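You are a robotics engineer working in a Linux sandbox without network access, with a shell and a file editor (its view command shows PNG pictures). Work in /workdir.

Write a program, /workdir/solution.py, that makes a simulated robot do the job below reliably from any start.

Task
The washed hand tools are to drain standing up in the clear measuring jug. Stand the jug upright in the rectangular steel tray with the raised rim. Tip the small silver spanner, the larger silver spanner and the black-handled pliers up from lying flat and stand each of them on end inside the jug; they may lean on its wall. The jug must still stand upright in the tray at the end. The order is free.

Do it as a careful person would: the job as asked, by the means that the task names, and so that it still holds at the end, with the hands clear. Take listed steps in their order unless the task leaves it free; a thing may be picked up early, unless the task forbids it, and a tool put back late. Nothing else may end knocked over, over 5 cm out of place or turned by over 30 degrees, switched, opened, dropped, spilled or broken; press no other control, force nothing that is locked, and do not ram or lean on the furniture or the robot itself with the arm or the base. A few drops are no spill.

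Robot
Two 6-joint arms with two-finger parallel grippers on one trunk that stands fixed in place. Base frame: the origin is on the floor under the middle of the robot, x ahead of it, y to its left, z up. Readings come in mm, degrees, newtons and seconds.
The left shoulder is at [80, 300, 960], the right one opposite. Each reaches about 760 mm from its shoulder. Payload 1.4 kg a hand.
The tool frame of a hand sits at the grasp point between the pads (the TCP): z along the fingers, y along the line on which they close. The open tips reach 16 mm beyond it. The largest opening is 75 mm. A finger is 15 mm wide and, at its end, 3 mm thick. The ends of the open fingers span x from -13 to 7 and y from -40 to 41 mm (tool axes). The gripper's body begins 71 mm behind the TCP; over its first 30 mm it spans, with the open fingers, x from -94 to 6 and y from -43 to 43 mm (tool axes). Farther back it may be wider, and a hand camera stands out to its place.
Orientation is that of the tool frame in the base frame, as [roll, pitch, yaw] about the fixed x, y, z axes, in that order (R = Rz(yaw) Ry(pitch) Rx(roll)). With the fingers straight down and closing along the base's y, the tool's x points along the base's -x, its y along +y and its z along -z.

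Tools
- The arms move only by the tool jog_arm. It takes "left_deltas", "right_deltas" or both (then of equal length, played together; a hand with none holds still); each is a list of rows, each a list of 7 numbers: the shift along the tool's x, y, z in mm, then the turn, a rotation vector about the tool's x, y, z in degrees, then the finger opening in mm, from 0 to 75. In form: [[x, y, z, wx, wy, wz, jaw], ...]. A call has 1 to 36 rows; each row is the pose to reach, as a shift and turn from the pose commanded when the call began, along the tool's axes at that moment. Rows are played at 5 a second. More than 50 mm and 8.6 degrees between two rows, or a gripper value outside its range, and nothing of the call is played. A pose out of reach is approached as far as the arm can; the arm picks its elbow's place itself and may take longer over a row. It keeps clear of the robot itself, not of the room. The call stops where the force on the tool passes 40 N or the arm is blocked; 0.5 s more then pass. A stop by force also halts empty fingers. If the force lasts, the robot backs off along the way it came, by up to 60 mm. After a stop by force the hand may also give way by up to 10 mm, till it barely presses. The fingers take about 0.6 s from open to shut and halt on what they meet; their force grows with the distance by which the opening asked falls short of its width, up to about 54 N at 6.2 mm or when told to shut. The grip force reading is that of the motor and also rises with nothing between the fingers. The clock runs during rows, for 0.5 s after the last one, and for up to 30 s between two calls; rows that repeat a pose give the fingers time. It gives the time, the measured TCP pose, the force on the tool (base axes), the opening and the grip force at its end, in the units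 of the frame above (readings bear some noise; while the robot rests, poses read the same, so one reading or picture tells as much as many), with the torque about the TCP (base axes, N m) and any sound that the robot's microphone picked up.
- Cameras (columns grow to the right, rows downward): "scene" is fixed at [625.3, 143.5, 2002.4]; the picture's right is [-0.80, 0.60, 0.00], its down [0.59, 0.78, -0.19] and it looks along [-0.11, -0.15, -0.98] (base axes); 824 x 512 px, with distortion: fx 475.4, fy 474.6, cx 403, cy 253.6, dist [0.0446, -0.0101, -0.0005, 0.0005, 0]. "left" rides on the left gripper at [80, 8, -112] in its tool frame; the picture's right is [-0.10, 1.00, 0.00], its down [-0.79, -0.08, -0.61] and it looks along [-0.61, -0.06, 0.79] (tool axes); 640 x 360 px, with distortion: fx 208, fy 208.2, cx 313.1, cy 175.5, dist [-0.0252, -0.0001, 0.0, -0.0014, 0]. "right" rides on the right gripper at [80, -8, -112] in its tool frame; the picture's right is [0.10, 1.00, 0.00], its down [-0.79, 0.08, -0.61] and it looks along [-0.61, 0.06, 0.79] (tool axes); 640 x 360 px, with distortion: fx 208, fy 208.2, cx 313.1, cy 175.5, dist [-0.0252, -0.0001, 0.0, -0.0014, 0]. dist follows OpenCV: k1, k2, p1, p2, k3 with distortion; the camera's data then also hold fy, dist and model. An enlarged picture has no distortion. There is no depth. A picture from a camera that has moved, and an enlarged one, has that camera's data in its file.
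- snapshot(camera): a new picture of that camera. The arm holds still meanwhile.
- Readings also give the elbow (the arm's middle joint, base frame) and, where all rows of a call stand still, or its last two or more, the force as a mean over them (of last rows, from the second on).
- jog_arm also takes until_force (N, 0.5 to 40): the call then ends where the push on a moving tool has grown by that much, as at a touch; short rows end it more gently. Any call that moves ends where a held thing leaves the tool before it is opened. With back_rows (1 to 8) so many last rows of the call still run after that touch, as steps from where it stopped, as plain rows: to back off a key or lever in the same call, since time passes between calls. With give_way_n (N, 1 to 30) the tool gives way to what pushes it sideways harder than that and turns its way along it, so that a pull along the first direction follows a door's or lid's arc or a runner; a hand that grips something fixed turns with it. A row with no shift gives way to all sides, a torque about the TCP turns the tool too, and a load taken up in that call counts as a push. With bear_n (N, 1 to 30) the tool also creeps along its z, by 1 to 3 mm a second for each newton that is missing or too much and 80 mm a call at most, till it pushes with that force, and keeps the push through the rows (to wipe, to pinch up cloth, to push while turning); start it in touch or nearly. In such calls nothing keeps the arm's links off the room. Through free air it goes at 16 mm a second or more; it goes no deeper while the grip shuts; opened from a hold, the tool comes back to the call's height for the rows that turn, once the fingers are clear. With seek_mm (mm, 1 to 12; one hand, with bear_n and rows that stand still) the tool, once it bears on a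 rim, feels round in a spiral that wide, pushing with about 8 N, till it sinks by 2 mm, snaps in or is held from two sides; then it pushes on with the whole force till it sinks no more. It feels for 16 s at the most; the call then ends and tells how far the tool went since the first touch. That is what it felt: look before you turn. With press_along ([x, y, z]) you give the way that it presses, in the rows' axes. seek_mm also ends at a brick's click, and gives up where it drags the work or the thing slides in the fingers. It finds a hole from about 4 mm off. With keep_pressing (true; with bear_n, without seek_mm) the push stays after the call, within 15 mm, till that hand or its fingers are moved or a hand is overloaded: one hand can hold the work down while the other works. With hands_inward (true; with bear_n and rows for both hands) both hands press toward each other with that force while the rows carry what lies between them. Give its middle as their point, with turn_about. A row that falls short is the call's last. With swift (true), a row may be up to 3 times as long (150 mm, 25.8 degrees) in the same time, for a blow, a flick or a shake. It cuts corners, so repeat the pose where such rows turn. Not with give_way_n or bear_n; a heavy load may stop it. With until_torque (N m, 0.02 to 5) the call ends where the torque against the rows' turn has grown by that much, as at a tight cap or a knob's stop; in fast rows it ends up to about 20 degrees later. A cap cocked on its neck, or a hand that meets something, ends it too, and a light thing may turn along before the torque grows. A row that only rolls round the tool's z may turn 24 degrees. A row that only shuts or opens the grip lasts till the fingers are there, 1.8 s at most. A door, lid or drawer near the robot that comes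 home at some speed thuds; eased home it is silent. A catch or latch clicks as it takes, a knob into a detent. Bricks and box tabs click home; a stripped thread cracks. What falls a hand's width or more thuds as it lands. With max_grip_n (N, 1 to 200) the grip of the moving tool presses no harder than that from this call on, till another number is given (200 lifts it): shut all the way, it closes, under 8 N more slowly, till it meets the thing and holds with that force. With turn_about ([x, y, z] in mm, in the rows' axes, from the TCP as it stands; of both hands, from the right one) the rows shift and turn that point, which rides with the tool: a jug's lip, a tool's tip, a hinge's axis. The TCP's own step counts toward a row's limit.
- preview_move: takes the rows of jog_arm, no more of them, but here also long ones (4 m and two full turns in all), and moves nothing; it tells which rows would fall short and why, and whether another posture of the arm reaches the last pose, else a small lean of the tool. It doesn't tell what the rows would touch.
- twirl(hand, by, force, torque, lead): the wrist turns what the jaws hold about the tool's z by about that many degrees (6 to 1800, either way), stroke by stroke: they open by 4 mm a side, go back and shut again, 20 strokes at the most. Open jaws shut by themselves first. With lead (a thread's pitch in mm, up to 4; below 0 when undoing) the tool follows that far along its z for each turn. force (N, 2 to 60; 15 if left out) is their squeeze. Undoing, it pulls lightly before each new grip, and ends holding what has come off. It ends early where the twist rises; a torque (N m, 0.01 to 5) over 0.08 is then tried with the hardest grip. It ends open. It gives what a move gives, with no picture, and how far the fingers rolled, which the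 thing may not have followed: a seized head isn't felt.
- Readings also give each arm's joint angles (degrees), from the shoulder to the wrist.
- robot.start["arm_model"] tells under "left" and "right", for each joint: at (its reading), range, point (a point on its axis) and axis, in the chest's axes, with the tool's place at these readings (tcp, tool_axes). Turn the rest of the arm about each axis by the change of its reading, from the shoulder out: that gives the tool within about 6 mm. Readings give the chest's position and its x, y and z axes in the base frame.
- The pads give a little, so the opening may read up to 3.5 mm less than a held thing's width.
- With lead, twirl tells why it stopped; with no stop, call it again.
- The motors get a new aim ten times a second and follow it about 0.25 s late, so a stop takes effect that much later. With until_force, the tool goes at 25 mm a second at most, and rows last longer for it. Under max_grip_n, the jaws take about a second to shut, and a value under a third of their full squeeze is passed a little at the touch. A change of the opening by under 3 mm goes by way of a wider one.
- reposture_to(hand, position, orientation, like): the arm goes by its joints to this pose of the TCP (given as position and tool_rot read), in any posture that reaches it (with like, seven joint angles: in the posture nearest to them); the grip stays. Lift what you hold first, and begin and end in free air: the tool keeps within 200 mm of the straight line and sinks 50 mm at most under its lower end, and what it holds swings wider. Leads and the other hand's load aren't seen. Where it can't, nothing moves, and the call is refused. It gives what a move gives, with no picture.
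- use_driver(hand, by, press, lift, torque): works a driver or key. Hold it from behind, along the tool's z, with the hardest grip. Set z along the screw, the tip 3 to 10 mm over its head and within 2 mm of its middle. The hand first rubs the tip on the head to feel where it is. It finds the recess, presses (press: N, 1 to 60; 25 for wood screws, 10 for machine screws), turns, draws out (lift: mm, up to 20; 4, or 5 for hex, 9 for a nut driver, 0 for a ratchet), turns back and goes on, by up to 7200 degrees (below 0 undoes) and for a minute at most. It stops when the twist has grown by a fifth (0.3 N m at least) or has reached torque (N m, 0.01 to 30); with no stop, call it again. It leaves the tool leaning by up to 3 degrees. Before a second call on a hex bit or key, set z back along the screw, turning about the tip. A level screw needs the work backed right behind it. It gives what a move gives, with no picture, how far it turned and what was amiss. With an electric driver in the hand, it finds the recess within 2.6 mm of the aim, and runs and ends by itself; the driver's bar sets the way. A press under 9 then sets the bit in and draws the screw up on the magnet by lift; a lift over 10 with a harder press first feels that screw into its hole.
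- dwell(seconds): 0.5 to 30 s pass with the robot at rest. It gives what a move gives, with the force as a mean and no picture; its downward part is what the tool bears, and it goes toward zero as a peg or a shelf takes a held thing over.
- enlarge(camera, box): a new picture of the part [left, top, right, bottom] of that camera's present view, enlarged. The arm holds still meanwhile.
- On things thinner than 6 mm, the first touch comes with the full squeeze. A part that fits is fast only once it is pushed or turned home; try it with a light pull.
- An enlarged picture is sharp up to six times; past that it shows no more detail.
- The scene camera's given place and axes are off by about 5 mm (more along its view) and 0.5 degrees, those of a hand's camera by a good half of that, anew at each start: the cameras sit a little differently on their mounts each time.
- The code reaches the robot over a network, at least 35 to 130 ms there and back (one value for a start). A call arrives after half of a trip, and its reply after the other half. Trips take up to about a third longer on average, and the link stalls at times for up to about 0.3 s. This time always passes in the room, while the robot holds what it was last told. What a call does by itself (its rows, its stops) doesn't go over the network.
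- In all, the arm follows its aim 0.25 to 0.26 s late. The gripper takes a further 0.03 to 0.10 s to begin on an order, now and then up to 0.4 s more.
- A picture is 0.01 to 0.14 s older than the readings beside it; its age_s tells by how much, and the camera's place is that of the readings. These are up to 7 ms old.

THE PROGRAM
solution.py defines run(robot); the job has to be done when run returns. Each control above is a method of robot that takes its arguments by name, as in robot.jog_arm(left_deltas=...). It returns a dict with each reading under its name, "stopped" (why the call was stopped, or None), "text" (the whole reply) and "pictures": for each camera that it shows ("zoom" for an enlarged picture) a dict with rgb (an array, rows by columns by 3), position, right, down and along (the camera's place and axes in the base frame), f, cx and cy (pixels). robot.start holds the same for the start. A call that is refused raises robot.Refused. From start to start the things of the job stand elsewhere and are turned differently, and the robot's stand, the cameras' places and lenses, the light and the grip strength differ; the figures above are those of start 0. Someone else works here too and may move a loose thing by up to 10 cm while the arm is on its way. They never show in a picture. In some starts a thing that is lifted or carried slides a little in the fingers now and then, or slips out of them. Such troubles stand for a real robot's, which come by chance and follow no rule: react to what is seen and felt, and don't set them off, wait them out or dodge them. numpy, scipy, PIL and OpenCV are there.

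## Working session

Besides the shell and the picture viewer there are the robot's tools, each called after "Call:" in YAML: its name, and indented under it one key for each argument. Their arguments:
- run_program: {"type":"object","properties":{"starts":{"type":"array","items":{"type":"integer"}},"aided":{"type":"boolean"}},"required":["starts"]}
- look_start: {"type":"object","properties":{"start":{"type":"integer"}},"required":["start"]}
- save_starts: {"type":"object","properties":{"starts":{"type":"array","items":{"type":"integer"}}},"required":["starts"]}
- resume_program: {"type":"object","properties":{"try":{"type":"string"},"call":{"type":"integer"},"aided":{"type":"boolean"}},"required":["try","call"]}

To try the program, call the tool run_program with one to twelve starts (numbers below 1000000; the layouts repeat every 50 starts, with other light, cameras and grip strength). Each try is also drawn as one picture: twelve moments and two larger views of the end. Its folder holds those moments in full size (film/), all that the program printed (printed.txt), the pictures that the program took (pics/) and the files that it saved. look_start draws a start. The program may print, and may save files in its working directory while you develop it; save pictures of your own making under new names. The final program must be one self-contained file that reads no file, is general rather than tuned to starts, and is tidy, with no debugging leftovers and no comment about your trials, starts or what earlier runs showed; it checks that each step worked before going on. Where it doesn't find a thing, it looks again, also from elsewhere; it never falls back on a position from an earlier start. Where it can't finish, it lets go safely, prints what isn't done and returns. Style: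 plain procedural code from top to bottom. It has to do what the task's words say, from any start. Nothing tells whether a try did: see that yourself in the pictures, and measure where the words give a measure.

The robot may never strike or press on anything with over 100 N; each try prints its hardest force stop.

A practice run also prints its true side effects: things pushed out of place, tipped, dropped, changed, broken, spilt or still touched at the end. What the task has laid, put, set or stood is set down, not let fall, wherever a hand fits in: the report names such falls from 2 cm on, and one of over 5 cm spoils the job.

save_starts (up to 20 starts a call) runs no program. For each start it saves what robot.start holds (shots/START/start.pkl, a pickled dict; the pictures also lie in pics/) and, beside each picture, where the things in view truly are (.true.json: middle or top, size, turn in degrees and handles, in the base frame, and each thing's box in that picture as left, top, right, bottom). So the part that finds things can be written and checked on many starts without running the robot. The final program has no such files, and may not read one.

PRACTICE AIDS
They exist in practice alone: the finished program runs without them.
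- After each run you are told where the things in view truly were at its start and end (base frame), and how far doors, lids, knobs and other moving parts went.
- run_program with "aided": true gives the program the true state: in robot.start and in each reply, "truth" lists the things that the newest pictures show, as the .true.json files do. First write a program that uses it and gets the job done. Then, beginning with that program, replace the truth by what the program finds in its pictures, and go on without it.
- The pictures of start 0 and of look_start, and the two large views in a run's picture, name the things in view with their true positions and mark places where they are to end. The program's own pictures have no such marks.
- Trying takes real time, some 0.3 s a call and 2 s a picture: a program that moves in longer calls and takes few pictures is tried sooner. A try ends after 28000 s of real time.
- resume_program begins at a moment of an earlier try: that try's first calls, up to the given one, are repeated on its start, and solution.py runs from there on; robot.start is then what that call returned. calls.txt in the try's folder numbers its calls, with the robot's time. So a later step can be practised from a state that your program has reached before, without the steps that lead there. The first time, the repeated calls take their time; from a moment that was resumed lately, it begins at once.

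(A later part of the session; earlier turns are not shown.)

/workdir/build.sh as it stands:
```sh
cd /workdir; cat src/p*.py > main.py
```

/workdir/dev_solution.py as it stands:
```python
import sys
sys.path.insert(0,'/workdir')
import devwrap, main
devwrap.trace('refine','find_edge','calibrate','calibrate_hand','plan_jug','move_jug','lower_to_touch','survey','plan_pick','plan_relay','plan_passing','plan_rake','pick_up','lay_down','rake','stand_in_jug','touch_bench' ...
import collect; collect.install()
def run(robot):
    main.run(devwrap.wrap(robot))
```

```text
truly, parts that move: spanners drawer slides from 0 (shut) to 400 (open) mm: 0 at the start, 0 to 0 on the way, 0 at the end; pliers handle turns from 0 (shut) to 14 (open) degrees: -0 at the start, -0 to -0 on the way, -0 at the end; bearings drawer slides from 0 (shut) to 400 (open) mm: 0 at the start, 0 to 0 on the way, 0 at the end; heater dial turns from 0 (shut) to 90 (open) degrees: 0 at the start, 0 to 0 on the way, 0 at the end; bolted input shaft turns from 0 (shut) to 360 (open) degrees: 0 at the start, 0 to 0 on the way, 0 at the end; inner mounting bolt turns from 0 (shut) to 14283 (open) degrees: 0 at the start, 0 to 0 on the way, 0 at the end; bolt shank slides from 0 (shut) to 63 (open) mm: 0 at the start, 0 to 0 on the way, 0 at the end
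py>", line 203, in _run_module_as_main
  File "<frozen runpy>", line 88, in _run_code
  File "/workdir/main.py", line 1740, in run
    do_job(robot, world, arms)
    ~~~~~~^^^^^^^^^^^^^^^^^^^^
  File "/workdir/main.py", line 1722, in do_job
    tried, trouble = (tool_step if jug_in_tray(world) else jug_step)(robot, world, arms)
                     ~~~~~~~~~~~~~~~~~~~~~~~~~~~~~~~~~~~~~~~~~~~~~~~^^^^^^^^^^^^^^^^^^^^
  File "/workdir/main.py", line 1699, in tool_step
    trouble = action(robot, world, arm, name, *details)
  File "/workdir/collect.py", line 19, in h2
    r=h(robot,world,arm,name,grip); D['result']=r; D['scene_after']=slim(zoom(robot,world,on_bench(j)[0],600)); D['truth_after']=devwrap.truth(robot.last)
  File "/workdir/devwrap.py", line 24, in w
    t=time.process_time(); r=_f(*a,**k)
                             ~~^^^^^^^^
  File "/workdir/main.py", line 1632, in put_in_jug
    trouble = stand_in_jug(robot, world, arm, name, grip, watch)
  File "solution.py", line 8, in sj2
    def sj2(robot,world,arm,name,grip,watch): S.update(world=world,name=name,on=True); r=sj(robot,world,arm,name,grip,watch); S['on']=False; return r
                                                                                         ~~^^^^^^^^^^^^^^^^^^^^^^^^^^^^^^^^^
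  File "/workdir/devwrap.py", line 24, in w
    t=time.process_time(); r=_f(*a,**k)
                             ~~^^^^^^^^
  File "/workdir/main.py", line 1604, in stand_in_jug
    planned, held = held, watched_grip(robot, world, arm, name, grip, held, watch)
                          ~~~~~~~~~~~~^^^^^^^^^^^^^^^^^^^^^^^^^^^^^^^^^^^^^^^^^^^^
  File "solution.py", line 10, in wg2
    def wg2(*a): S['held']=wg(*a); return S['held']
                           ~~^^^^
  File "/workdir/main.py", line 1580, in watched_grip
    fit, seen = hanging_grip(watch["empty"], picture, arm, name, world["things"][name], grip)
                ~~~~~~~~~~~~^^^^^^^^^^^^^^^^^^^^^^^^^^^^^^^^^^^^^^^^^^^^^^^^^^^^^^^^^^^^^^^^^
  File "/workdir/collect.py", line 8, in f2
    fit,seen=f(empty,picture,arm,name,thing,grip); T=devwrap.truth(S['r'].last).get(name.split()[0]); H=hand_pose(arm)
                                                     ~~~~~~~~~~~~~^^^^^^^^^^^^^
  File "/workdir/devwrap.py", line 30, in truth
    for x in r.get('truth',[]):
             ^^^^^
AttributeError: 'function' object has no attribute 'get'

start 504: the program crashed; ended at 149 s after 94 calls; force stops 0; side effects: spanner is still touched; picture: runs/060_start504/film.png
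truly, at the start (base frame, mm): measuring jug middle [539.0, -471.0, 972.0], turned -23.0 degrees; drying tray top [540.0, -13.0, 901.0], turned -4.0 degrees; spanner middle [449.0, 369.0, 903.0], turned -95.0 degrees; oil jug top [526.0, -465.0, 904.0], turned -23.0 degrees; spanner middle [524.0, 206.0, 904.0], turned 81.0 degrees; circlip pliers middle [626.0, 245.0, 905.0], turned 67.0 degrees; steel tongs middle [516.0, -736.0, 908.0], turned -90.0 degrees; spanners drawer middle [560.0, -400.0, 740.0], slid to 0.0 (shut 0.0, open 400.0); pliers handle middle [647.0, 216.0, 906.0], turned to -0.0 degrees (shut 0.0, open 14.0); bearings drawer middle [560.0, -400.0, 624.0], slid to 0.0 (shut 0.0, open 400.0); drying tray middle [540.0, -13.0, 909.0], turned -4.0 degrees; steel parts dish middle [730.0, -580.0, 921.0], turned -90.0 degrees; inspection cover middle [500.0, 660.0, 904.0], turned -90.0 degrees; heater dial middle [605.0, -868.0, 936.0], turned to 0.0 degrees (shut 0.0, open 90.0)
truly, at the end (base frame, mm): measuring jug middle [562.0, -25.0, 976.0], turned -28.0 degrees; drying tray top [540.0, -13.0, 901.0], turned -4.0 degrees; spanner middle [549.0, -10.0, 1173.0], turned -178.0 degrees; oil jug top [549.0, -18.0, 908.0], turned -28.0 degrees; spanner middle [524.0, 206.0, 904.0], turned 81.0 degrees; circlip pliers middle [626.0, 245.0, 905.0], turned 67.0 degrees; drying tray middle [540.0, -13.0, 909.0], turned -4.0 degrees; bolted input shaft middle [785.0, -234.0, 1112.0], turned to 0.0 degrees (shut 0.0, open 360.0); neutral switch middle [739.0, 54.0, 910.0], turned -135.0 degrees; breather middle [742.0, 33.0, 907.0], turned 37.0 degrees; washer middle [740.0, 12.0, 901.0], turned -90.0 degrees; nut middle [756.0, 9.0, 903.0], turned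 -80.0 degrees; inner mounting bolt middle [915.0, -56.0, 1148.0], turned to 0.0 degrees (shut 0.0, open 14283.0); pliers handle middle [647.0, 216.0, 906.0], turned to -0.0 degrees (shut 0.0, open 14.0); pump drive gear middle [761.0, 104.0, 907.0], turned -96.0 degrees; shift arm middle [780.0, 21.0, 908.0], turned -109.0 degrees
truly, parts that move: spanners drawer slides from 0 (shut) to 400 (open) mm: 0 at the start, 0 to 0 on the way, 0 at the end; pliers handle turns from 0 (shut) to 14 (open) degrees: -0 at the start, -0 to -0 on the way, -0 at the end; bearings drawer slides from 0 (shut) to 400 (open) mm: 0 at the start, 0 to 0 on the way, 0 at the end; heater dial turns from 0 (shut) to 90 (open) degrees: 0 at the start, 0 to 0 on the way, 0 at the end; bolted input shaft turns from 0 (shut) to 360 (open) degrees: 0 at the start, 0 to 0 on the way, 0 at the end; bolt shank slides from 0 (shut) to 42 (open) mm: 0 at the start, 0 to 0 on the way, 0 at the end; inner mounting bolt turns from 0 (shut) to 14283 (open) degrees: 0 at the start, 0 to 0 on the way, 0 at the end
py>", line 203, in _run_module_as_main
  File "<frozen runpy>", line 88, in _run_code
  File "/workdir/main.py", line 1740, in run
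    do_job(robot, world, arms)
    ~~~~~~^^^^^^^^^^^^^^^^^^^^
  File "/workdir/main.py", line 1722, in do_job
    tried, trouble = (tool_step if jug_in_tray(world) else jug_step)(robot, world, arms)
                     ~~~~~~~~~~~~~~~~~~~~~~~~~~~~~~~~~~~~~~~~~~~~~~~^^^^^^^^^^^^^^^^^^^^
  File "/workdir/main.py", line 1699, in tool_step
    trouble = action(robot, world, arm, name, *details)
  File "/workdir/collect.py", line 19, in h2
    r=h(robot,world,arm,name,grip); D['result']=r; D['scene_after']=slim(zoom(robot,world,on_bench(j)[0],600)); D['truth_after']=devwrap.truth(robot.last)
  File "/workdir/devwrap.py", line 24, in w
    t=time.process_time(); r=_f(*a,**k)
                             ~~^^^^^^^^
  File "/workdir/main.py", line 1632, in put_in_jug
    trouble = stand_in_jug(robot, world, arm, name, grip, watch)
  File "solution.py", line 8, in sj2
    def sj2(robot,world,arm,name,grip,watch): S.update(world=world,name=name,on=True); r=sj(robot,world,arm,name,grip,watch); S['on']=False; return r
                                                                                         ~~^^^^^^^^^^^^^^^^^^^^^^^^^^^^^^^^^
  File "/workdir/devwrap.py", line 24, in w
    t=time.process_time(); r=_f(*a,**k)
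                             ~~^^^^^^^^
  File "/workdir/main.py", line 1604, in stand_in_jug
    planned, held = held, watched_grip(robot, world, arm, name, grip, held, watch)
                          ~~~~~~~~~~~~^^^^^^^^^^^^^^^^^^^^^^^^^^^^^^^^^^^^^^^^^^^^
  File "solution.py", line 10, in wg2
    def wg2(*a): S['held']=wg(*a); return S['held']
                           ~~^^^^
  File "/workdir/main.py", line 1580, in watched_grip
    fit, seen = hanging_grip(watch["empty"], picture, arm, name, world["things"][name], grip)
                ~~~~~~~~~~~~^^^^^^^^^^^^^^^^^^^^^^^^^^^^^^^^^^^^^^^^^^^^^^^^^^^^^^^^^^^^^^^^^
  File "/workdir/collect.py", line 8, in f2
    fit,seen=f(empty,picture,arm,name,thing,grip); T=devwrap.truth(S['r'].last).get(name.split()[0]); H=hand_pose(arm)
                                                     ~~~~~~~~~~~~~^^^^^^^^^^^^^
  File "/workdir/devwrap.py", line 30, in truth
    for x in r.get('truth',[]):
             ^^^^^
AttributeError: 'function' object has no attribute 'get'

start 505: the program crashed; ended at 191 s after 127 calls; force stops 0; side effects: spanner is still touched; picture: runs/060_start505/film.png
truly, at the start (base frame, mm): measuring jug middle [531.0, -292.0, 972.0], turned 148.0 degrees; drying tray top [437.0, -6.0, 901.0], turned -4.0 degrees; spanner middle [382.0, 266.0, 903.0], turned -22.0 degrees; oil jug top [543.0, -300.0, 904.0], turned 148.0 degrees; spanner middle [490.0, 261.0, 904.0], turned 83.0 degrees; circlip pliers middle [572.0, 312.0, 905.0], turned 101.0 degrees; pliers handle middle [605.0, 299.0, 906.0], turned to -0.0 degrees (shut 0.0, open 14.0); steel tongs middle [466.0, -686.0, 908.0], turned -90.0 degrees; drying tray middle [437.0, -6.0, 909.0], turned -4.0 degrees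; spanners drawer middle [510.0, -350.0, 740.0], slid to 0.0 (shut 0.0, open 400.0); neutral switch middle [689.0, 104.0, 910.0], turned -135.0 degrees; pump drive gear middle [711.0, 154.0, 907.0], turned -96.0 degrees
truly, at the end (base frame, mm): measuring jug middle [436.0, -17.0, 976.0], turned -128.0 degrees; drying tray top [437.0, -6.0, 901.0], turned -4.0 degrees; spanner middle [429.0, -6.0, 1168.0], turned 11.0 degrees; oil jug top [445.0, -5.0, 908.0], turned -128.0 degrees; spanner middle [490.0, 261.0, 904.0], turned 83.0 degrees; circlip pliers middle [572.0, 312.0, 905.0], turned 101.0 degrees; drying tray middle [437.0, -6.0, 909.0], turned -4.0 degrees; bolted input shaft middle [735.0, -184.0, 1112.0], turned to 0.0 degrees (shut 0.0, open 360.0); washer middle [690.0, 62.0, 901.0], turned -90.0 degrees; spanners drawer middle [510.0, -350.0, 740.0], slid to 0.0 (shut 0.0, open 400.0); neutral switch middle [689.0, 104.0, 910.0], turned -135.0 degrees; breather middle [692.0, 83.0, 907.0], turned 37.0 degrees; nut middle [706.0, 59.0, 903.0], turned -80.0 degrees
truly, parts that move: pliers handle turns from 0 (shut) to 14 (open) degrees: -0 at the start, -0 to -0 on the way, -0 at the end; spanners drawer slides from 0 (shut) to 400 (open) mm: 0 at the start, 0 to 0 on the way, 0 at the end; bolted input shaft turns from 0 (shut) to 360 (open) degrees: 0 at the start, 0 to 0 on the way, 0 at the end; bolt shank slides from 0 (shut) to 42 (open) mm: 0 at the start, 0 to 0 on the way, 0 at the end; outer mounting bolt turns from 0 (shut) to 9474 (open) degrees: 0 at the start, 0 to 0 on the way, 0 at the end; bearings drawer slides from 0 (shut) to 400 (open) mm: 0 at the start, 0 to 0 on the way, 0 at the end
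py>", line 203, in _run_module_as_main
  File "<frozen runpy>", line 88, in _run_code
  File "/workdir/main.py", line 1740, in run
    do_job(robot, world, arms)
    ~~~~~~^^^^^^^^^^^^^^^^^^^^
  File "/workdir/main.py", line 1722, in do_job
    tried, trouble = (tool_step if jug_in_tray(world) else jug_step)(robot, world, arms)
                     ~~~~~~~~~~~~~~~~~~~~~~~~~~~~~~~~~~~~~~~~~~~~~~~^^^^^^^^^^^^^^^^^^^^
  File "/workdir/main.py", line 1699, in tool_step
    trouble = action(robot, world, arm, name, *details)
  File "/workdir/collect.py", line 19, in h2
    r=h(robot,world,arm,name,grip); D['result']=r; D['scene_after']=slim(zoom(robot,world,on_bench(j)[0],600)); D['truth_after']=devwrap.truth(robot.last)
  File "/workdir/devwrap.py", line 24, in w
    t=time.process_time(); r=_f(*a,**k)
                             ~~^^^^^^^^
  File "/workdir/main.py", line 1632, in put_in_jug
    trouble = stand_in_jug(robot, world, arm, name, grip, watch)
  File "solution.py", line 8, in sj2
    def sj2(robot,world,arm,name,grip,watch): S.update(world=world,name=name,on=True); r=sj(robot,world,arm,name,grip,watch); S['on']=False; return r
                                                                                         ~~^^^^^^^^^^^^^^^^^^^^^^^^^^^^^^^^^
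  File "/workdir/devwrap.py", line 24, in w
    t=time.process_time(); r=_f(*a,**k)
                             ~~^^^^^^^^
  File "/workdir/main.py", line 1604, in stand_in_jug
    planned, held = held, watched_grip(robot, world, arm, name, grip, held, watch)
                          ~~~~~~~~~~~~^^^^^^^^^^^^^^^^^^^^^^^^^^^^^^^^^^^^^^^^^^^^
  File "solution.py", line 10, in wg2
    def wg2(*a): S['held']=wg(*a); return S['held']
                           ~~^^^^
  File "/workdir/main.py", line 1580, in watched_grip
    fit, seen = hanging_grip(watch["empty"], picture, arm, name, world["things"][name], grip)
                ~~~~~~~~~~~~^^^^^^^^^^^^^^^^^^^^^^^^^^^^^^^^^^^^^^^^^^^^^^^^^^^^^^^^^^^^^^^^^
  File "/workdir/collect.py", line 8, in f2
    fit,seen=f(empty,picture,arm,name,thing,grip); T=devwrap.truth(S['r'].last).get(name.split()[0]); H=hand_pose(arm)
                                                     ~~~~~~~~~~~~~^^^^^^^^^^^^^
  File "/workdir/devwrap.py", line 30, in truth
    for x in r.get('truth',[]):
             ^^^^^
AttributeError: 'function' object has no attribute 'get'

start 506: the program crashed; ended at 149 s after 93 calls; force stops 0; side effects: spanner is still touched; picture: runs/060_start506/film.png
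truly, at the start (base frame, mm): measuring jug middle [548.0, -274.0, 972.0], turned -45.0 degrees; drying tray top [458.0, 30.0, 901.0], turned 59.0 degrees; spanner middle [528.0, 293.0, 903.0], turned 94.0 degrees; oil jug top [538.0, -264.0, 904.0], turned -45.0 degrees; spanner middle [432.0, 326.0, 904.0], turned 82.0 degrees; circlip pliers middle [582.0, 475.0, 905.0], turned 62.0 degrees; steel tongs middle [466.0, -636.0, 908.0], turned -90.0 degrees; drying tray middle [458.0, 30.0, 909.0], turned 59.0 degrees; pliers handle middle [600.0, 444.0, 906.0], turned to -0.0 degrees (shut 0.0, open 14.0); neutral switch middle [689.0, 154.0, 910.0], turned -135.0 degrees; spanners drawer middle [510.0, -300.0, 740.0], slid to 0.0 (shut 0.0, open 400.0); pump drive gear middle [711.0, 204.0, 907.0], turned -96.0 degrees; pump ring gear middle [716.0, 204.0, 907.0], turned -95.0 degrees; breather middle [692.0, 133.0, 907.0], turned 37.0 degrees; washer middle [690.0, 112.0, 901.0], turned -90.0 degrees
truly, at the end (base frame, mm): measuring jug middle [469.0, 14.0, 976.0], turned -52.0 degrees; drying tray top [458.0, 30.0, 901.0], turned 59.0 degrees; spanner middle [448.0, 27.0, 1173.0], turned -151.0 degrees; oil jug top [460.0, 26.0, 908.0], turned -52.0 degrees; spanner middle [432.0, 326.0, 904.0], turned 82.0 degrees; circlip pliers middle [582.0, 475.0, 905.0], turned 62.0 degrees; drying tray middle [458.0, 30.0, 909.0], turned 59.0 degrees; bolted input shaft middle [735.0, -134.0, 1112.0], turned to 0.0 degrees (shut 0.0, open 360.0); washer middle [690.0, 112.0, 901.0], turned -90.0 degrees; breather middle [692.0, 133.0, 907.0], turned 37.0 degrees; neutral switch middle [689.0, 154.0, 910.0], turned -135.0 degrees; nut middle [706.0, 109.0,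 903.0], turned -80.0 degrees; inner mounting bolt middle [865.0, 44.0, 1148.0], turned to 0.0 degrees (shut 0.0, open 14283.0); shift arm middle [730.0, 121.0, 908.0], turned -109.0 degrees
truly, parts that move: pliers handle turns from 0 (shut) to 14 (open) degrees: -0 at the start, -0 to -0 on the way, -0 at the end; spanners drawer slides from 0 (shut) to 400 (open) mm: 0 at the start, 0 to 0 on the way, 0 at the end; bolted input shaft turns from 0 (shut) to 360 (open) degrees: 0 at the start, 0 to 0 on the way, 0 at the end; bolt shank slides from 0 (shut) to 42 (open) mm: 0 at the start, 0 to 0 on the way, 0 at the end; outer mounting bolt turns from 0 (shut) to 9474 (open) degrees: 0 at the start, 0 to 0 on the way, 0 at the end; bearings drawer slides from 0 (shut) to 400 (open) mm: 0 at the start, 0 to 0 on the way, 0 at the end; inner mounting bolt turns from 0 (shut) to 14283 (open) degrees: 0 at the start, 0 to 0 on the way, 0 at the end
py>", line 203, in _run_module_as_main
  File "<frozen runpy>", line 88, in _run_code
  File "/workdir/main.py", line 1740, in run
    do_job(robot, world, arms)
    ~~~~~~^^^^^^^^^^^^^^^^^^^^
  File "/workdir/main.py", line 1722, in do_job
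    tried, trouble = (tool_step if jug_in_tray(world) else jug_step)(robot, world, arms)
                     ~~~~~~~~~~~~~~~~~~~~~~~~~~~~~~~~~~~~~~~~~~~~~~~^^^^^^^^^^^^^^^^^^^^
  File "/workdir/main.py", line 1699, in tool_step
    trouble = action(robot, world, arm, name, *details)
  File "/workdir/collect.py", line 19, in h2
    r=h(robot,world,arm,name,grip); D['result']=r; D['scene_after']=slim(zoom(robot,world,on_bench(j)[0],600)); D['truth_after']=devwrap.truth(robot.last)
  File "/workdir/devwrap.py", line 24, in w
    t=time.process_time(); r=_f(*a,**k)
                             ~~^^^^^^^^
  File "/workdir/main.py", line 1632, in put_in_jug
    trouble = stand_in_jug(robot, world, arm, name, grip, watch)
  File "solution.py", line 8, in sj2
    def sj2(robot,world,arm,name,grip,watch): S.update(world=world,name=name,on=True); r=sj(robot,world,arm,name,grip,watch); S['on']=False; return r
                                                                                         ~~^^^^^^^^^^^^^^^^^^^^^^^^^^^^^^^^^
  File "/workdir/devwrap.py", line 24, in w
    t=time.process_time(); r=_f(*a,**k)
                             ~~^^^^^^^^
  File "/workdir/main.py", line 1604, in stand_in_jug
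    planned, held = held, watched_grip(robot, world, arm, name, grip, held, watch)
                          ~~~~~~~~~~~~^^^^^^^^^^^^^^^^^^^^^^^^^^^^^^^^^^^^^^^^^^^^
  File "solution.py", line 10, in wg2
    def wg2(*a): S['held']=wg(*a); return S['held']
                           ~~^^^^
  File "/workdir/main.py", line 1580, in watched_grip
    fit, seen = hanging_grip(watch["empty"], picture, arm, name, world["things"][name], grip)
                ~~~~~~~~~~~~^^^^^^^^^^^^^^^^^^^^^^^^^^^^^^^^^^^^^^^^^^^^^^^^^^^^^^^^^^^^^^^^^
  File "/workdir/collect.py", line 8, in f2
    fit,seen=f(empty,picture,arm,name,thing,grip); T=devwrap.truth(S['r'].last).get(name.split()[0]); H=hand_pose(arm)
                                                     ~~~~~~~~~~~~~^^^^^^^^^^^^^
  File "/workdir/devwrap.py", line 30, in truth
    for x in r.get('truth',[]):
             ^^^^^
AttributeError: 'function' object has no attribute 'get'

start 507: the program crashed; ended at 178 s after 115 calls; force stops 0; side effects: spanner is still touched; spanner does not stay where it was left; picture: runs/060_start507/film.png
truly, at the start (base frame, mm): measuring jug middle [513.0, -264.0, 972.0], turned 86.0 degrees; drying tray top [527.0, 67.0, 901.0], turned 138.0 degrees; spanner middle [423.0, 445.0, 903.0], turned -53.0 degrees; oil jug top [512.0, -279.0, 904.0], turned 86.0 degrees; spanner middle [524.0, 435.0, 904.0], turned -91.0 degrees; circlip pliers middle [616.0, 329.0, 905.0], turned 103.0 degrees; spanners drawer middle [560.0, -300.0, 740.0], slid to 0.0 (shut 0.0, open 400.0); drying tray middle [527.0, 67.0, 909.0], turned 138.0 degrees; pliers handle middle [649.0, 317.0, 906.0], turned to -0.0 degrees (shut 0.0, open 14.0); bearings drawer middle [560.0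, -300.0, 624.0], slid to 0.0 (shut 0.0, open 400.0); steel tongs middle [516.0, -636.0, 908.0], turned -90.0 degrees
truly, at the end (base frame, mm): measuring jug middle [491.0, 107.0, 976.0], turned 90.0 degrees; drying tray top [527.0, 67.0, 901.0], turned 138.0 degrees; spanner middle [487.0, 90.0, 1175.0], turned 15.0 degrees; oil jug top [491.0, 92.0, 908.0], turned 90.0 degrees; spanner middle [524.0, 435.0, 904.0], turned -91.0 degrees; circlip pliers middle [616.0, 329.0, 905.0], turned 103.0 degrees; drying tray middle [527.0, 67.0, 909.0], turned 138.0 degrees; bolted input shaft middle [785.0, -134.0, 1112.0], turned to 0.0 degrees (shut 0.0, open 360.0); spanners drawer middle [560.0, -300.0, 740.0], slid to 0.0 (shut 0.0, open 400.0); neutral switch middle [739.0, 154.0, 910.0], turned -135.0 degrees; breather middle [742.0, 133.0, 907.0], turned 37.0 degrees; washer middle [740.0, 112.0, 901.0], turned -90.0 degrees; pliers handle middle [649.0, 317.0, 906.0], turned to -0.0 degrees (shut 0.0, open 14.0); pump drive gear middle [761.0, 204.0, 907.0], turned -96.0 degrees; steel parts dish middle [730.0, -480.0, 921.0], turned -90.0 degrees; shift arm middle [780.0, 121.0, 908.0], turned -109.0 degrees
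truly, parts that move: spanners drawer slides from 0 (shut) to 400 (open) mm: 0 at the start, 0 to 0 on the way, 0 at the end; pliers handle turns from 0 (shut) to 14 (open) degrees: -0 at the start, -0 to -0 on the way, -0 at the end; bearings drawer slides from 0 (shut) to 400 (open) mm: 0 at the start, 0 to 0 on the way, 0 at the end; bolted input shaft turns from 0 (shut) to 360 (open) degrees: 0 at the start, 0 to 0 on the way, 0 at the end
py>", line 203, in _run_module_as_main
  File "<frozen runpy>", line 88, in _run_code
  File "/workdir/main.py", line 1740, in run
    do_job(robot, world, arms)
    ~~~~~~^^^^^^^^^^^^^^^^^^^^
  File "/workdir/main.py", line 1722, in do_job
    tried, trouble = (tool_step if jug_in_tray(world) else jug_step)(robot, world, arms)
                     ~~~~~~~~~~~~~~~~~~~~~~~~~~~~~~~~~~~~~~~~~~~~~~~^^^^^^^^^^^^^^^^^^^^
  File "/workdir/main.py", line 1699, in tool_step
    trouble = action(robot, world, arm, name, *details)
  File "/workdir/collect.py", line 19, in h2
    r=h(robot,world,arm,name,grip); D['result']=r; D['scene_after']=slim(zoom(robot,world,on_bench(j)[0],600)); D['truth_after']=devwrap.truth(robot.last)
  File "/workdir/devwrap.py", line 24, in w
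    t=time.process_time(); r=_f(*a,**k)
                             ~~^^^^^^^^
  File "/workdir/main.py", line 1632, in put_in_jug
    trouble = stand_in_jug(robot, world, arm, name, grip, watch)
  File "solution.py", line 8, in sj2
    def sj2(robot,world,arm,name,grip,watch): S.update(world=world,name=name,on=True); r=sj(robot,world,arm,name,grip,watch); S['on']=False; return r
                                                                                         ~~^^^^^^^^^^^^^^^^^^^^^^^^^^^^^^^^^
  File "/workdir/devwrap.py", line 24, in w
    t=time.process_time(); r=_f(*a,**k)
                             ~~^^^^^^^^
  File "/workdir/main.py", line 1604, in stand_in_jug
    planned, held = held, watched_grip(robot, world, arm, name, grip, held, watch)
                          ~~~~~~~~~~~~^^^^^^^^^^^^^^^^^^^^^^^^^^^^^^^^^^^^^^^^^^^^
  File "solution.py", line 10, in wg2
    def wg2(*a): S['held']=wg(*a); return S['held']
                           ~~^^^^
  File "/workdir/main.py", line 1580, in watched_grip
    fit, seen = hanging_grip(watch["empty"], picture, arm, name, world["things"][name], grip)
                ~~~~~~~~~~~~^^^^^^^^^^^^^^^^^^^^^^^^^^^^^^^^^^^^^^^^^^^^^^^^^^^^^^^^^^^^^^^^^
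  File "/workdir/collect.py", line 8, in f2
    fit,seen=f(empty,picture,arm,name,thing,grip); T=devwrap.truth(S['r'].last).get(name.split()[0]); H=hand_pose(arm)
                                                     ~~~~~~~~~~~~~^^^^^^^^^^^^^
  File "/workdir/devwrap.py", line 30, in truth
    for x in r.get('truth',[]):
             ^^^^^
AttributeError: 'function' object has no attribute 'get'

start 510: the program crashed; ended at 155 s after 101 calls; force stops 0; side effects: spanner is still touched; picture: runs/060_start510/film.png
truly, at the start (base frame, mm): measuring jug middle [544.0, -266.0, 972.0], turned 68.0 degrees; drying tray top [625.0, 28.0, 901.0], turned -153.0 degrees; spanner middle [535.0, 327.0, 903.0], turned -68.0 degrees; oil jug top [539.0, -280.0, 904.0], turned 68.0 degrees; spanner middle [650.0, 377.0, 904.0], turned -90.0 degrees; circlip pliers middle [721.0, 395.0, 905.0], turned 100.0 degrees; drying tray middle [625.0, 28.0, 909.0], turned -153.0 degrees; pliers handle middle [754.0, 382.0, 906.0], turned to -0.0 degrees (shut 0.0, open 14.0); spanners drawer middle [660.0, -300.0, 740.0], slid to 0.0 (shut 0.0, open 400.0); bearings drawer middle [660.0, -300.0, 624.0], slid to 0.0 (shut 0.0, open 400.0)
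truly, at the end (base frame, mm): measuring jug middle [618.0, 35.0, 976.0], turned 55.0 degrees; drying tray top [625.0, 28.0, 901.0], turned -153.0 degrees; spanner middle [594.0, 30.0, 1170.0], turned -29.0 degrees; oil jug top [610.0, 23.0, 908.0], turned 55.0 degrees; spanner middle [650.0, 377.0, 904.0], turned -90.0 degrees; circlip pliers middle [721.0, 395.0, 905.0], turned 100.0 degrees; drying tray middle [625.0, 28.0, 909.0], turned -153.0 degrees; bolted input shaft middle [885.0, -134.0, 1112.0], turned to 0.0 degrees (shut 0.0, open 360.0); cap nut middle [843.0, 98.0, 904.0], turned -90.0 degrees; washer middle [840.0, 112.0, 901.0], turned -90.0 degrees; neutral switch middle [839.0, 154.0, 910.0], turned -135.0 degrees; breather middle [842.0, 133.0, 907.0], turned 37.0 degrees; nut middle [856.0, 109.0, 903.0], turned -80.0 degrees; inner mounting bolt middle [1015.0, 44.0, 1148.0], turned to 0.0 degrees (shut 0.0, open 14283.0)
truly, parts that move: pliers handle turns from 0 (shut) to 14 (open) degrees: -0 at the start, -0 to -0 on the way, -0 at the end; spanners drawer slides from 0 (shut) to 400 (open) mm: 0 at the start, 0 to 0 on the way, 0 at the end; bearings drawer slides from 0 (shut) to 400 (open) mm: 0 at the start, 0 to 0 on the way, 0 at the end; bolted input shaft turns from 0 (shut) to 360 (open) degrees: 0 at the start, 0 to 0 on the way, 0 at the end; inner mounting bolt turns from 0 (shut) to 14283 (open) degrees: 0 at the start, 0 to 0 on the way, 0 at the end
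py>", line 203, in _run_module_as_main
  File "<frozen runpy>", line 88, in _run_code
  File "/workdir/main.py", line 1740, in run
    do_job(robot, world, arms)
    ~~~~~~^^^^^^^^^^^^^^^^^^^^
  File "/workdir/main.py", line 1722, in do_job
    tried, trouble = (tool_step if jug_in_tray(world) else jug_step)(robot, world, arms)
                     ~~~~~~~~~~~~~~~~~~~~~~~~~~~~~~~~~~~~~~~~~~~~~~~^^^^^^^^^^^^^^^^^^^^
  File "/workdir/main.py", line 1699, in tool_step
    trouble = action(robot, world, arm, name, *details)
  File "/workdir/collect.py", line 19, in h2
    r=h(robot,world,arm,name,grip); D['result']=r; D['scene_after']=slim(zoom(robot,world,on_bench(j)[0],600)); D['truth_after']=devwrap.truth(robot.last)
  File "/workdir/devwrap.py", line 24, in w
    t=time.process_time(); r=_f(*a,**k)
                             ~~^^^^^^^^
  File "/workdir/main.py", line 1632, in put_in_jug
    trouble = stand_in_jug(robot, world, arm, name, grip, watch)
  File "solution.py", line 8, in sj2
    def sj2(robot,world,arm,name,grip,watch): S.update(world=world,name=name,on=True); r=sj(robot,world,arm,name,grip,watch); S['on']=False; return r
                                                                                         ~~^^^^^^^^^^^^^^^^^^^^^^^^^^^^^^^^^
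  File "/workdir/devwrap.py", line 24, in w
    t=time.process_time(); r=_f(*a,**k)
                             ~~^^^^^^^^
  File "/workdir/main.py", line 1604, in stand_in_jug
    planned, held = held, watched_grip(robot, world, arm, name, grip, held, watch)
                          ~~~~~~~~~~~~^^^^^^^^^^^^^^^^^^^^^^^^^^^^^^^^^^^^^^^^^^^^
  File "solution.py", line 10, in wg2
    def wg2(*a): S['held']=wg(*a); return S['held']
                           ~~^^^^
  File "/workdir/main.py", line 1580, in watched_grip
    fit, seen = hanging_grip(watch["empty"], picture, arm, name, world["things"][name], grip)
                ~~~~~~~~~~~~^^^^^^^^^^^^^^^^^^^^^^^^^^^^^^^^^^^^^^^^^^^^^^^^^^^^^^^^^^^^^^^^^
  File "/workdir/collect.py", line 8, in f2
    fit,seen=f(empty,picture,arm,name,thing,grip); T=devwrap.truth(S['r'].last).get(name.split()[0]); H=hand_pose(arm)
                                                     ~~~~~~~~~~~~~^^^^^^^^^^^^^
  File "/workdir/devwrap.py", line 30, in truth
    for x in r.get('truth',[]):
             ^^^^^
AttributeError: 'function' object has no attribute 'get'

start 511: the program crashed; ended at 165 s after 113 calls; force stops 0; side effects: spanner is still touched; picture: runs/060_start511/film.png
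truly, at the start (base frame, mm): measuring jug middle [465.0, -368.0, 972.0], turned -48.0 degrees; drying tray top [478.0, 0.0, 901.0], turned 69.0 degrees; spanner middle [483.0, 345.0, 903.0], turned 87.0 degrees; oil jug top [455.0, -357.0, 904.0], turned -48.0 degrees; spanner middle [536.0, 284.0, 904.0], turned 92.0 degrees; circlip pliers middle [624.0, 274.0, 905.0], turned -70.0 degrees; pliers handle middle [589.0, 281.0, 906.0], turned to -0.0 degrees (shut 0.0, open 14.0); spanners drawer middle [560.0, -400.0, 740.0], slid to 0.0 (shut 0.0, open 400.0); drying tray middle [478.0, 0.0, 909.0], turned 69.0 degrees; steel tongs middle [516.0, -736.0, 908.0], turned -90.0 degrees; bearings drawer middle [560.0, -400.0, 624.0], slid to 0.0 (shut 0.0, open 400.0); inspection cover middle [500.0, 660.0, 904.0], turned -90.0 degrees
truly, at the end (base frame, mm): measuring jug middle [486.0, -21.0, 976.0], turned -62.0 degrees; drying tray top [478.0, 0.0, 901.0], turned 69.0 degrees; spanner middle [464.0, -10.0, 1173.0], turned 16.0 degrees; oil jug top [479.0, -8.0, 908.0], turned -62.0 degrees; spanner middle [536.0, 284.0, 904.0], turned 92.0 degrees; circlip pliers middle [624.0, 274.0, 905.0], turned -70.0 degrees; drying tray middle [478.0, 0.0, 909.0], turned 69.0 degrees; bolted input shaft middle [785.0, -234.0, 1112.0], turned to 0.0 degrees (shut 0.0, open 360.0); neutral switch middle [739.0, 54.0, 910.0], turned -135.0 degrees; cap nut middle [743.0, -2.0, 904.0], turned -90.0 degrees; breather middle [742.0, 33.0, 907.0], turned 37.0 degrees; washer middle [740.0, 12.0, 901.0], turned -90.0 degrees; nut middle [756.0, 9.0, 903.0], turned -80.0 degrees
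truly, parts that move: pliers handle turns from 0 (shut) to 14 (open) degrees: -0 at the start, -0 to -0 on the way, -0 at the end; spanners drawer slides from 0 (shut) to 400 (open) mm: 0 at the start, 0 to 0 on the way, 0 at the end; bearings drawer slides from 0 (shut) to 400 (open) mm: 0 at the start, 0 to 0 on the way, 0 at the end; bolted input shaft turns from 0 (shut) to 360 (open) degrees: 0 at the start, 0 to 0 on the way, 0 at the end
py>", line 203, in _run_module_as_main
  File "<frozen runpy>", line 88, in _run_code
  File "/workdir/main.py", line 1740, in run
    do_job(robot, world, arms)
    ~~~~~~^^^^^^^^^^^^^^^^^^^^
  File "/workdir/main.py", line 1722, in do_job
    tried, trouble = (tool_step if jug_in_tray(world) else jug_step)(robot, world, arms)
                     ~~~~~~~~~~~~~~~~~~~~~~~~~~~~~~~~~~~~~~~~~~~~~~~^^^^^^^^^^^^^^^^^^^^
  File "/workdir/main.py", line 1699, in tool_step
    trouble = action(robot, world, arm, name, *details)
  File "/workdir/collect.py", line 19, in h2
    r=h(robot,world,arm,name,grip); D['result']=r; D['scene_after']=slim(zoom(robot,world,on_bench(j)[0],600)); D['truth_after']=devwrap.truth(robot.last)
  File "/workdir/devwrap.py", line 24, in w
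    t=time.process_time(); r=_f(*a,**k)
                             ~~^^^^^^^^
  File "/workdir/main.py", line 1632, in put_in_jug
    trouble = stand_in_jug(robot, world, arm, name, grip, watch)
  File "solution.py", line 8, in sj2
    def sj2(robot,world,arm,name,grip,watch): S.update(world=world,name=name,on=True); r=sj(robot,world,arm,name,grip,watch); S['on']=False; return r
                                                                                         ~~^^^^^^^^^^^^^^^^^^^^^^^^^^^^^^^^^
  File "/workdir/devwrap.py", line 24, in w
    t=time.process_time(); r=_f(*a,**k)
                             ~~^^^^^^^^
  File "/workdir/main.py", line 1604, in stand_in_jug
    planned, held = held, watched_grip(robot, world, arm, name, grip, held, watch)
                          ~~~~~~~~~~~~^^^^^^^^^^^^^^^^^^^^^^^^^^^^^^^^^^^^^^^^^^^^
  File "solution.py", line 10, in wg2
    def wg2(*a): S['held']=wg(*a); return S['held']
                           ~~^^^^
  File "/workdir/main.py", line 1580, in watched_grip
    fit, seen = hanging_grip(watch["empty"], picture, arm, name, world["things"][name], grip)
                ~~~~~~~~~~~~^^^^^^^^^^^^^^^^^^^^^^^^^^^^^^^^^^^^^^^^^^^^^^^^^^^^^^^^^^^^^^^^^
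  File "/workdir/collect.py", line 8, in f2
    fit,seen=f(empty,picture,arm,name,thing,grip); T=devwrap.truth(S['r'].last).get(name.split()[0]); H=hand_pose(arm)
                                                     ~~~~~~~~~~~~~^^^^^^^^^^^^^
  File "/workdir/devwrap.py", line 30, in truth
    for x in r.get('truth',[]):
             ^^^^^
AttributeError: 'function' object has no attribute 'get'

start 513: the program crashed; ended at 209 s after 144 calls; force stops 0; side effects: none; picture: runs/060_start513/film.png
truly, at the start (base frame, mm): measuring jug middle [572.0, -261.0, 972.0], turned 80.0 degrees; drying tray top [508.0, 61.0, 901.0], turned -44.0 degrees; spanner middle [430.0, 292.0, 903.0], turned -171.0 degrees; oil jug top [569.0, -275.0, 904.0], turned 80.0 degrees; spanner middle [448.0, 423.0, 904.0], turned 118.0 degrees; circlip pliers middle [634.0, 324.0, 905.0], turned 59.0 degrees; spanners drawer middle [560.0, -300.0, 740.0], slid to 0.0 (shut 0.0, open 400.0); drying tray middle [508.0, 61.0, 909.0], turned -44.0 degrees; pliers handle middle [650.0, 293.0, 906.0], turned to -0.0 degrees (shut 0.0, open 14.0); bearings drawer middle [560.0, -300.0, 624.0], slid to 0.0 (shut 0.0, open 400.0); steel tongs middle [516.0, -636.0, 908.0], turned -90.0 degrees
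truly, at the end (base frame, mm): measuring jug middle [512.0, 76.0, 976.0], turned 71.0 degrees; drying tray top [508.0, 61.0, 901.0], turned -44.0 degrees; spanner middle [474.0, 342.0, 903.0], turned 134.0 degrees; oil jug top [507.0, 62.0, 908.0], turned 71.0 degrees; spanner middle [448.0, 423.0, 904.0], turned 118.0 degrees; circlip pliers middle [634.0, 324.0, 905.0], turned 59.0 degrees; steel tongs middle [516.0, -636.0, 908.0], turned -90.0 degrees; inspection cover middle [500.0, 760.0, 904.0], turned -90.0 degrees
truly, parts that move: spanners drawer slides from 0 (shut) to 400 (open) mm: 0 at the start, 0 to 0 on the way, 0 at the end; pliers handle turns from 0 (shut) to 14 (open) degrees: -0 at the start, -0 to -0 on the way, -0 at the end; bearings drawer slides from 0 (shut) to 400 (open) mm: 0 at the start, 0 to 0 on the way, 0 at the end; bolted input shaft turns from 0 (shut) to 360 (open) degrees: 0 at the start, 0 to 0 on the way, 0 at the end
Traceback (most recent call last):
  File "/workdir/main.py", line 1740, in run
    do_job(robot, world, arms)
    ~~~~~~^^^^^^^^^^^^^^^^^^^^
  File "/workdir/main.py", line 1722, in do_job
    tried, trouble = (tool_step if jug_in_tray(world) else jug_step)(robot, world, arms)
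                     ~~~~~~~~~~~~~~~~~~~~~~~~~~~~~~~~~~~~~~~~~~~~~~~^^^^^^^^^^^^^^^^^^^^
  File "/workdir/main.py", line 1699, in tool_step
    trouble = action(robot, world, arm, name, *details)
  File "/workdir/collect.py", line 19, in h2
    r=h(robot,world,arm,name,grip); D['result']=r; D['scene_after']=slim(zoom(robot,world,on_bench(j)[0],600)); D['truth_after']=devwrap.truth(robot.last)
                                                                                                                                 ~~~~~~~~~~~~~^^^^^^^^^^^^
  File "/workdir/devwrap.py", line 30, in truth
    for x in r.get('truth',[]):
             ^^^^^
AttributeError: 'function' object has no attribute 'get'
```

```bash
cd /workdir && sh build.sh && cp main.py solution.py && cp main.py keep/solution_v10.py && wc -l solution.py && python -c "import ast;ast.parse(open('solution.py').read())" && grep -n "FOOT_AHEAD" solution.py && ls
```

```text
1748 solution.py
1198:FOOT_AHEAD = {"small spanner": (12, 5, -4, -16), "large spanner": (18, 8, -4, -16), "pliers": (18, 8, -4, -16)}
1305:        for ahead in FOOT_AHEAD[name] + ((-28, 28) if leeway else ()):
__pycache__
build.sh
collect.py
dev.py
dev_solution.py
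devwrap.py
exp_carry.py
exp_jug.py
exp_open.txt
exp_peek.py
exp_rake.py
exp_release.py
fit1.py
fit2.py
fit3.py
hi.py
keep
kin.py
lg.py
main.py
manh.py
models.py
mv.py
pics
runs
shots
solution.py
src
src_v1
src_v10
src_v2
src_v3
src_v4
src_v5
src_v6
src_v7
src_v8
src_v9
start0
sub.py
summ.py
t_20.py
t_318.py
t_318b.py
t_after.py
t_alt.py
t_cal.py
t_cal2.py
t_cal3.py
t_cross.py
t_cross2.py
t_cross3.py
t_droop.py
t_edge.py
t_edge2.py
t_find.py
t_foot.py
t_fp.py
t_glare.py
t_hang.py
t_hang2.py
t_hang3.py
t_hang4.py
t_hang5.py
t_hang6.py
t_hang7.py
t_held.py
t_held2.py
t_jlog.py
t_jt.py
t_jug.py
t_jug2.py
t_jugfalse.py
t_jugglob.py
t_jugprof.py
t_jugscale.py
t_jugset.py
t_jugset_util.py
t_jugvar.py
t_look.py
t_pinch.py
t_pinch2.py
t_plan.py
t_rake.py
t_rank.py
t_ranks.py
t_reach.py
t_replay.py
t_rk3.py
t_seq.py
t_side.py
t_slips.py
t_stress.py
t_stress2.py
t_stress2s.py
t_tilts.py
t_tools.py
t_toolscale.py
t_touch.py
t_up.py
```

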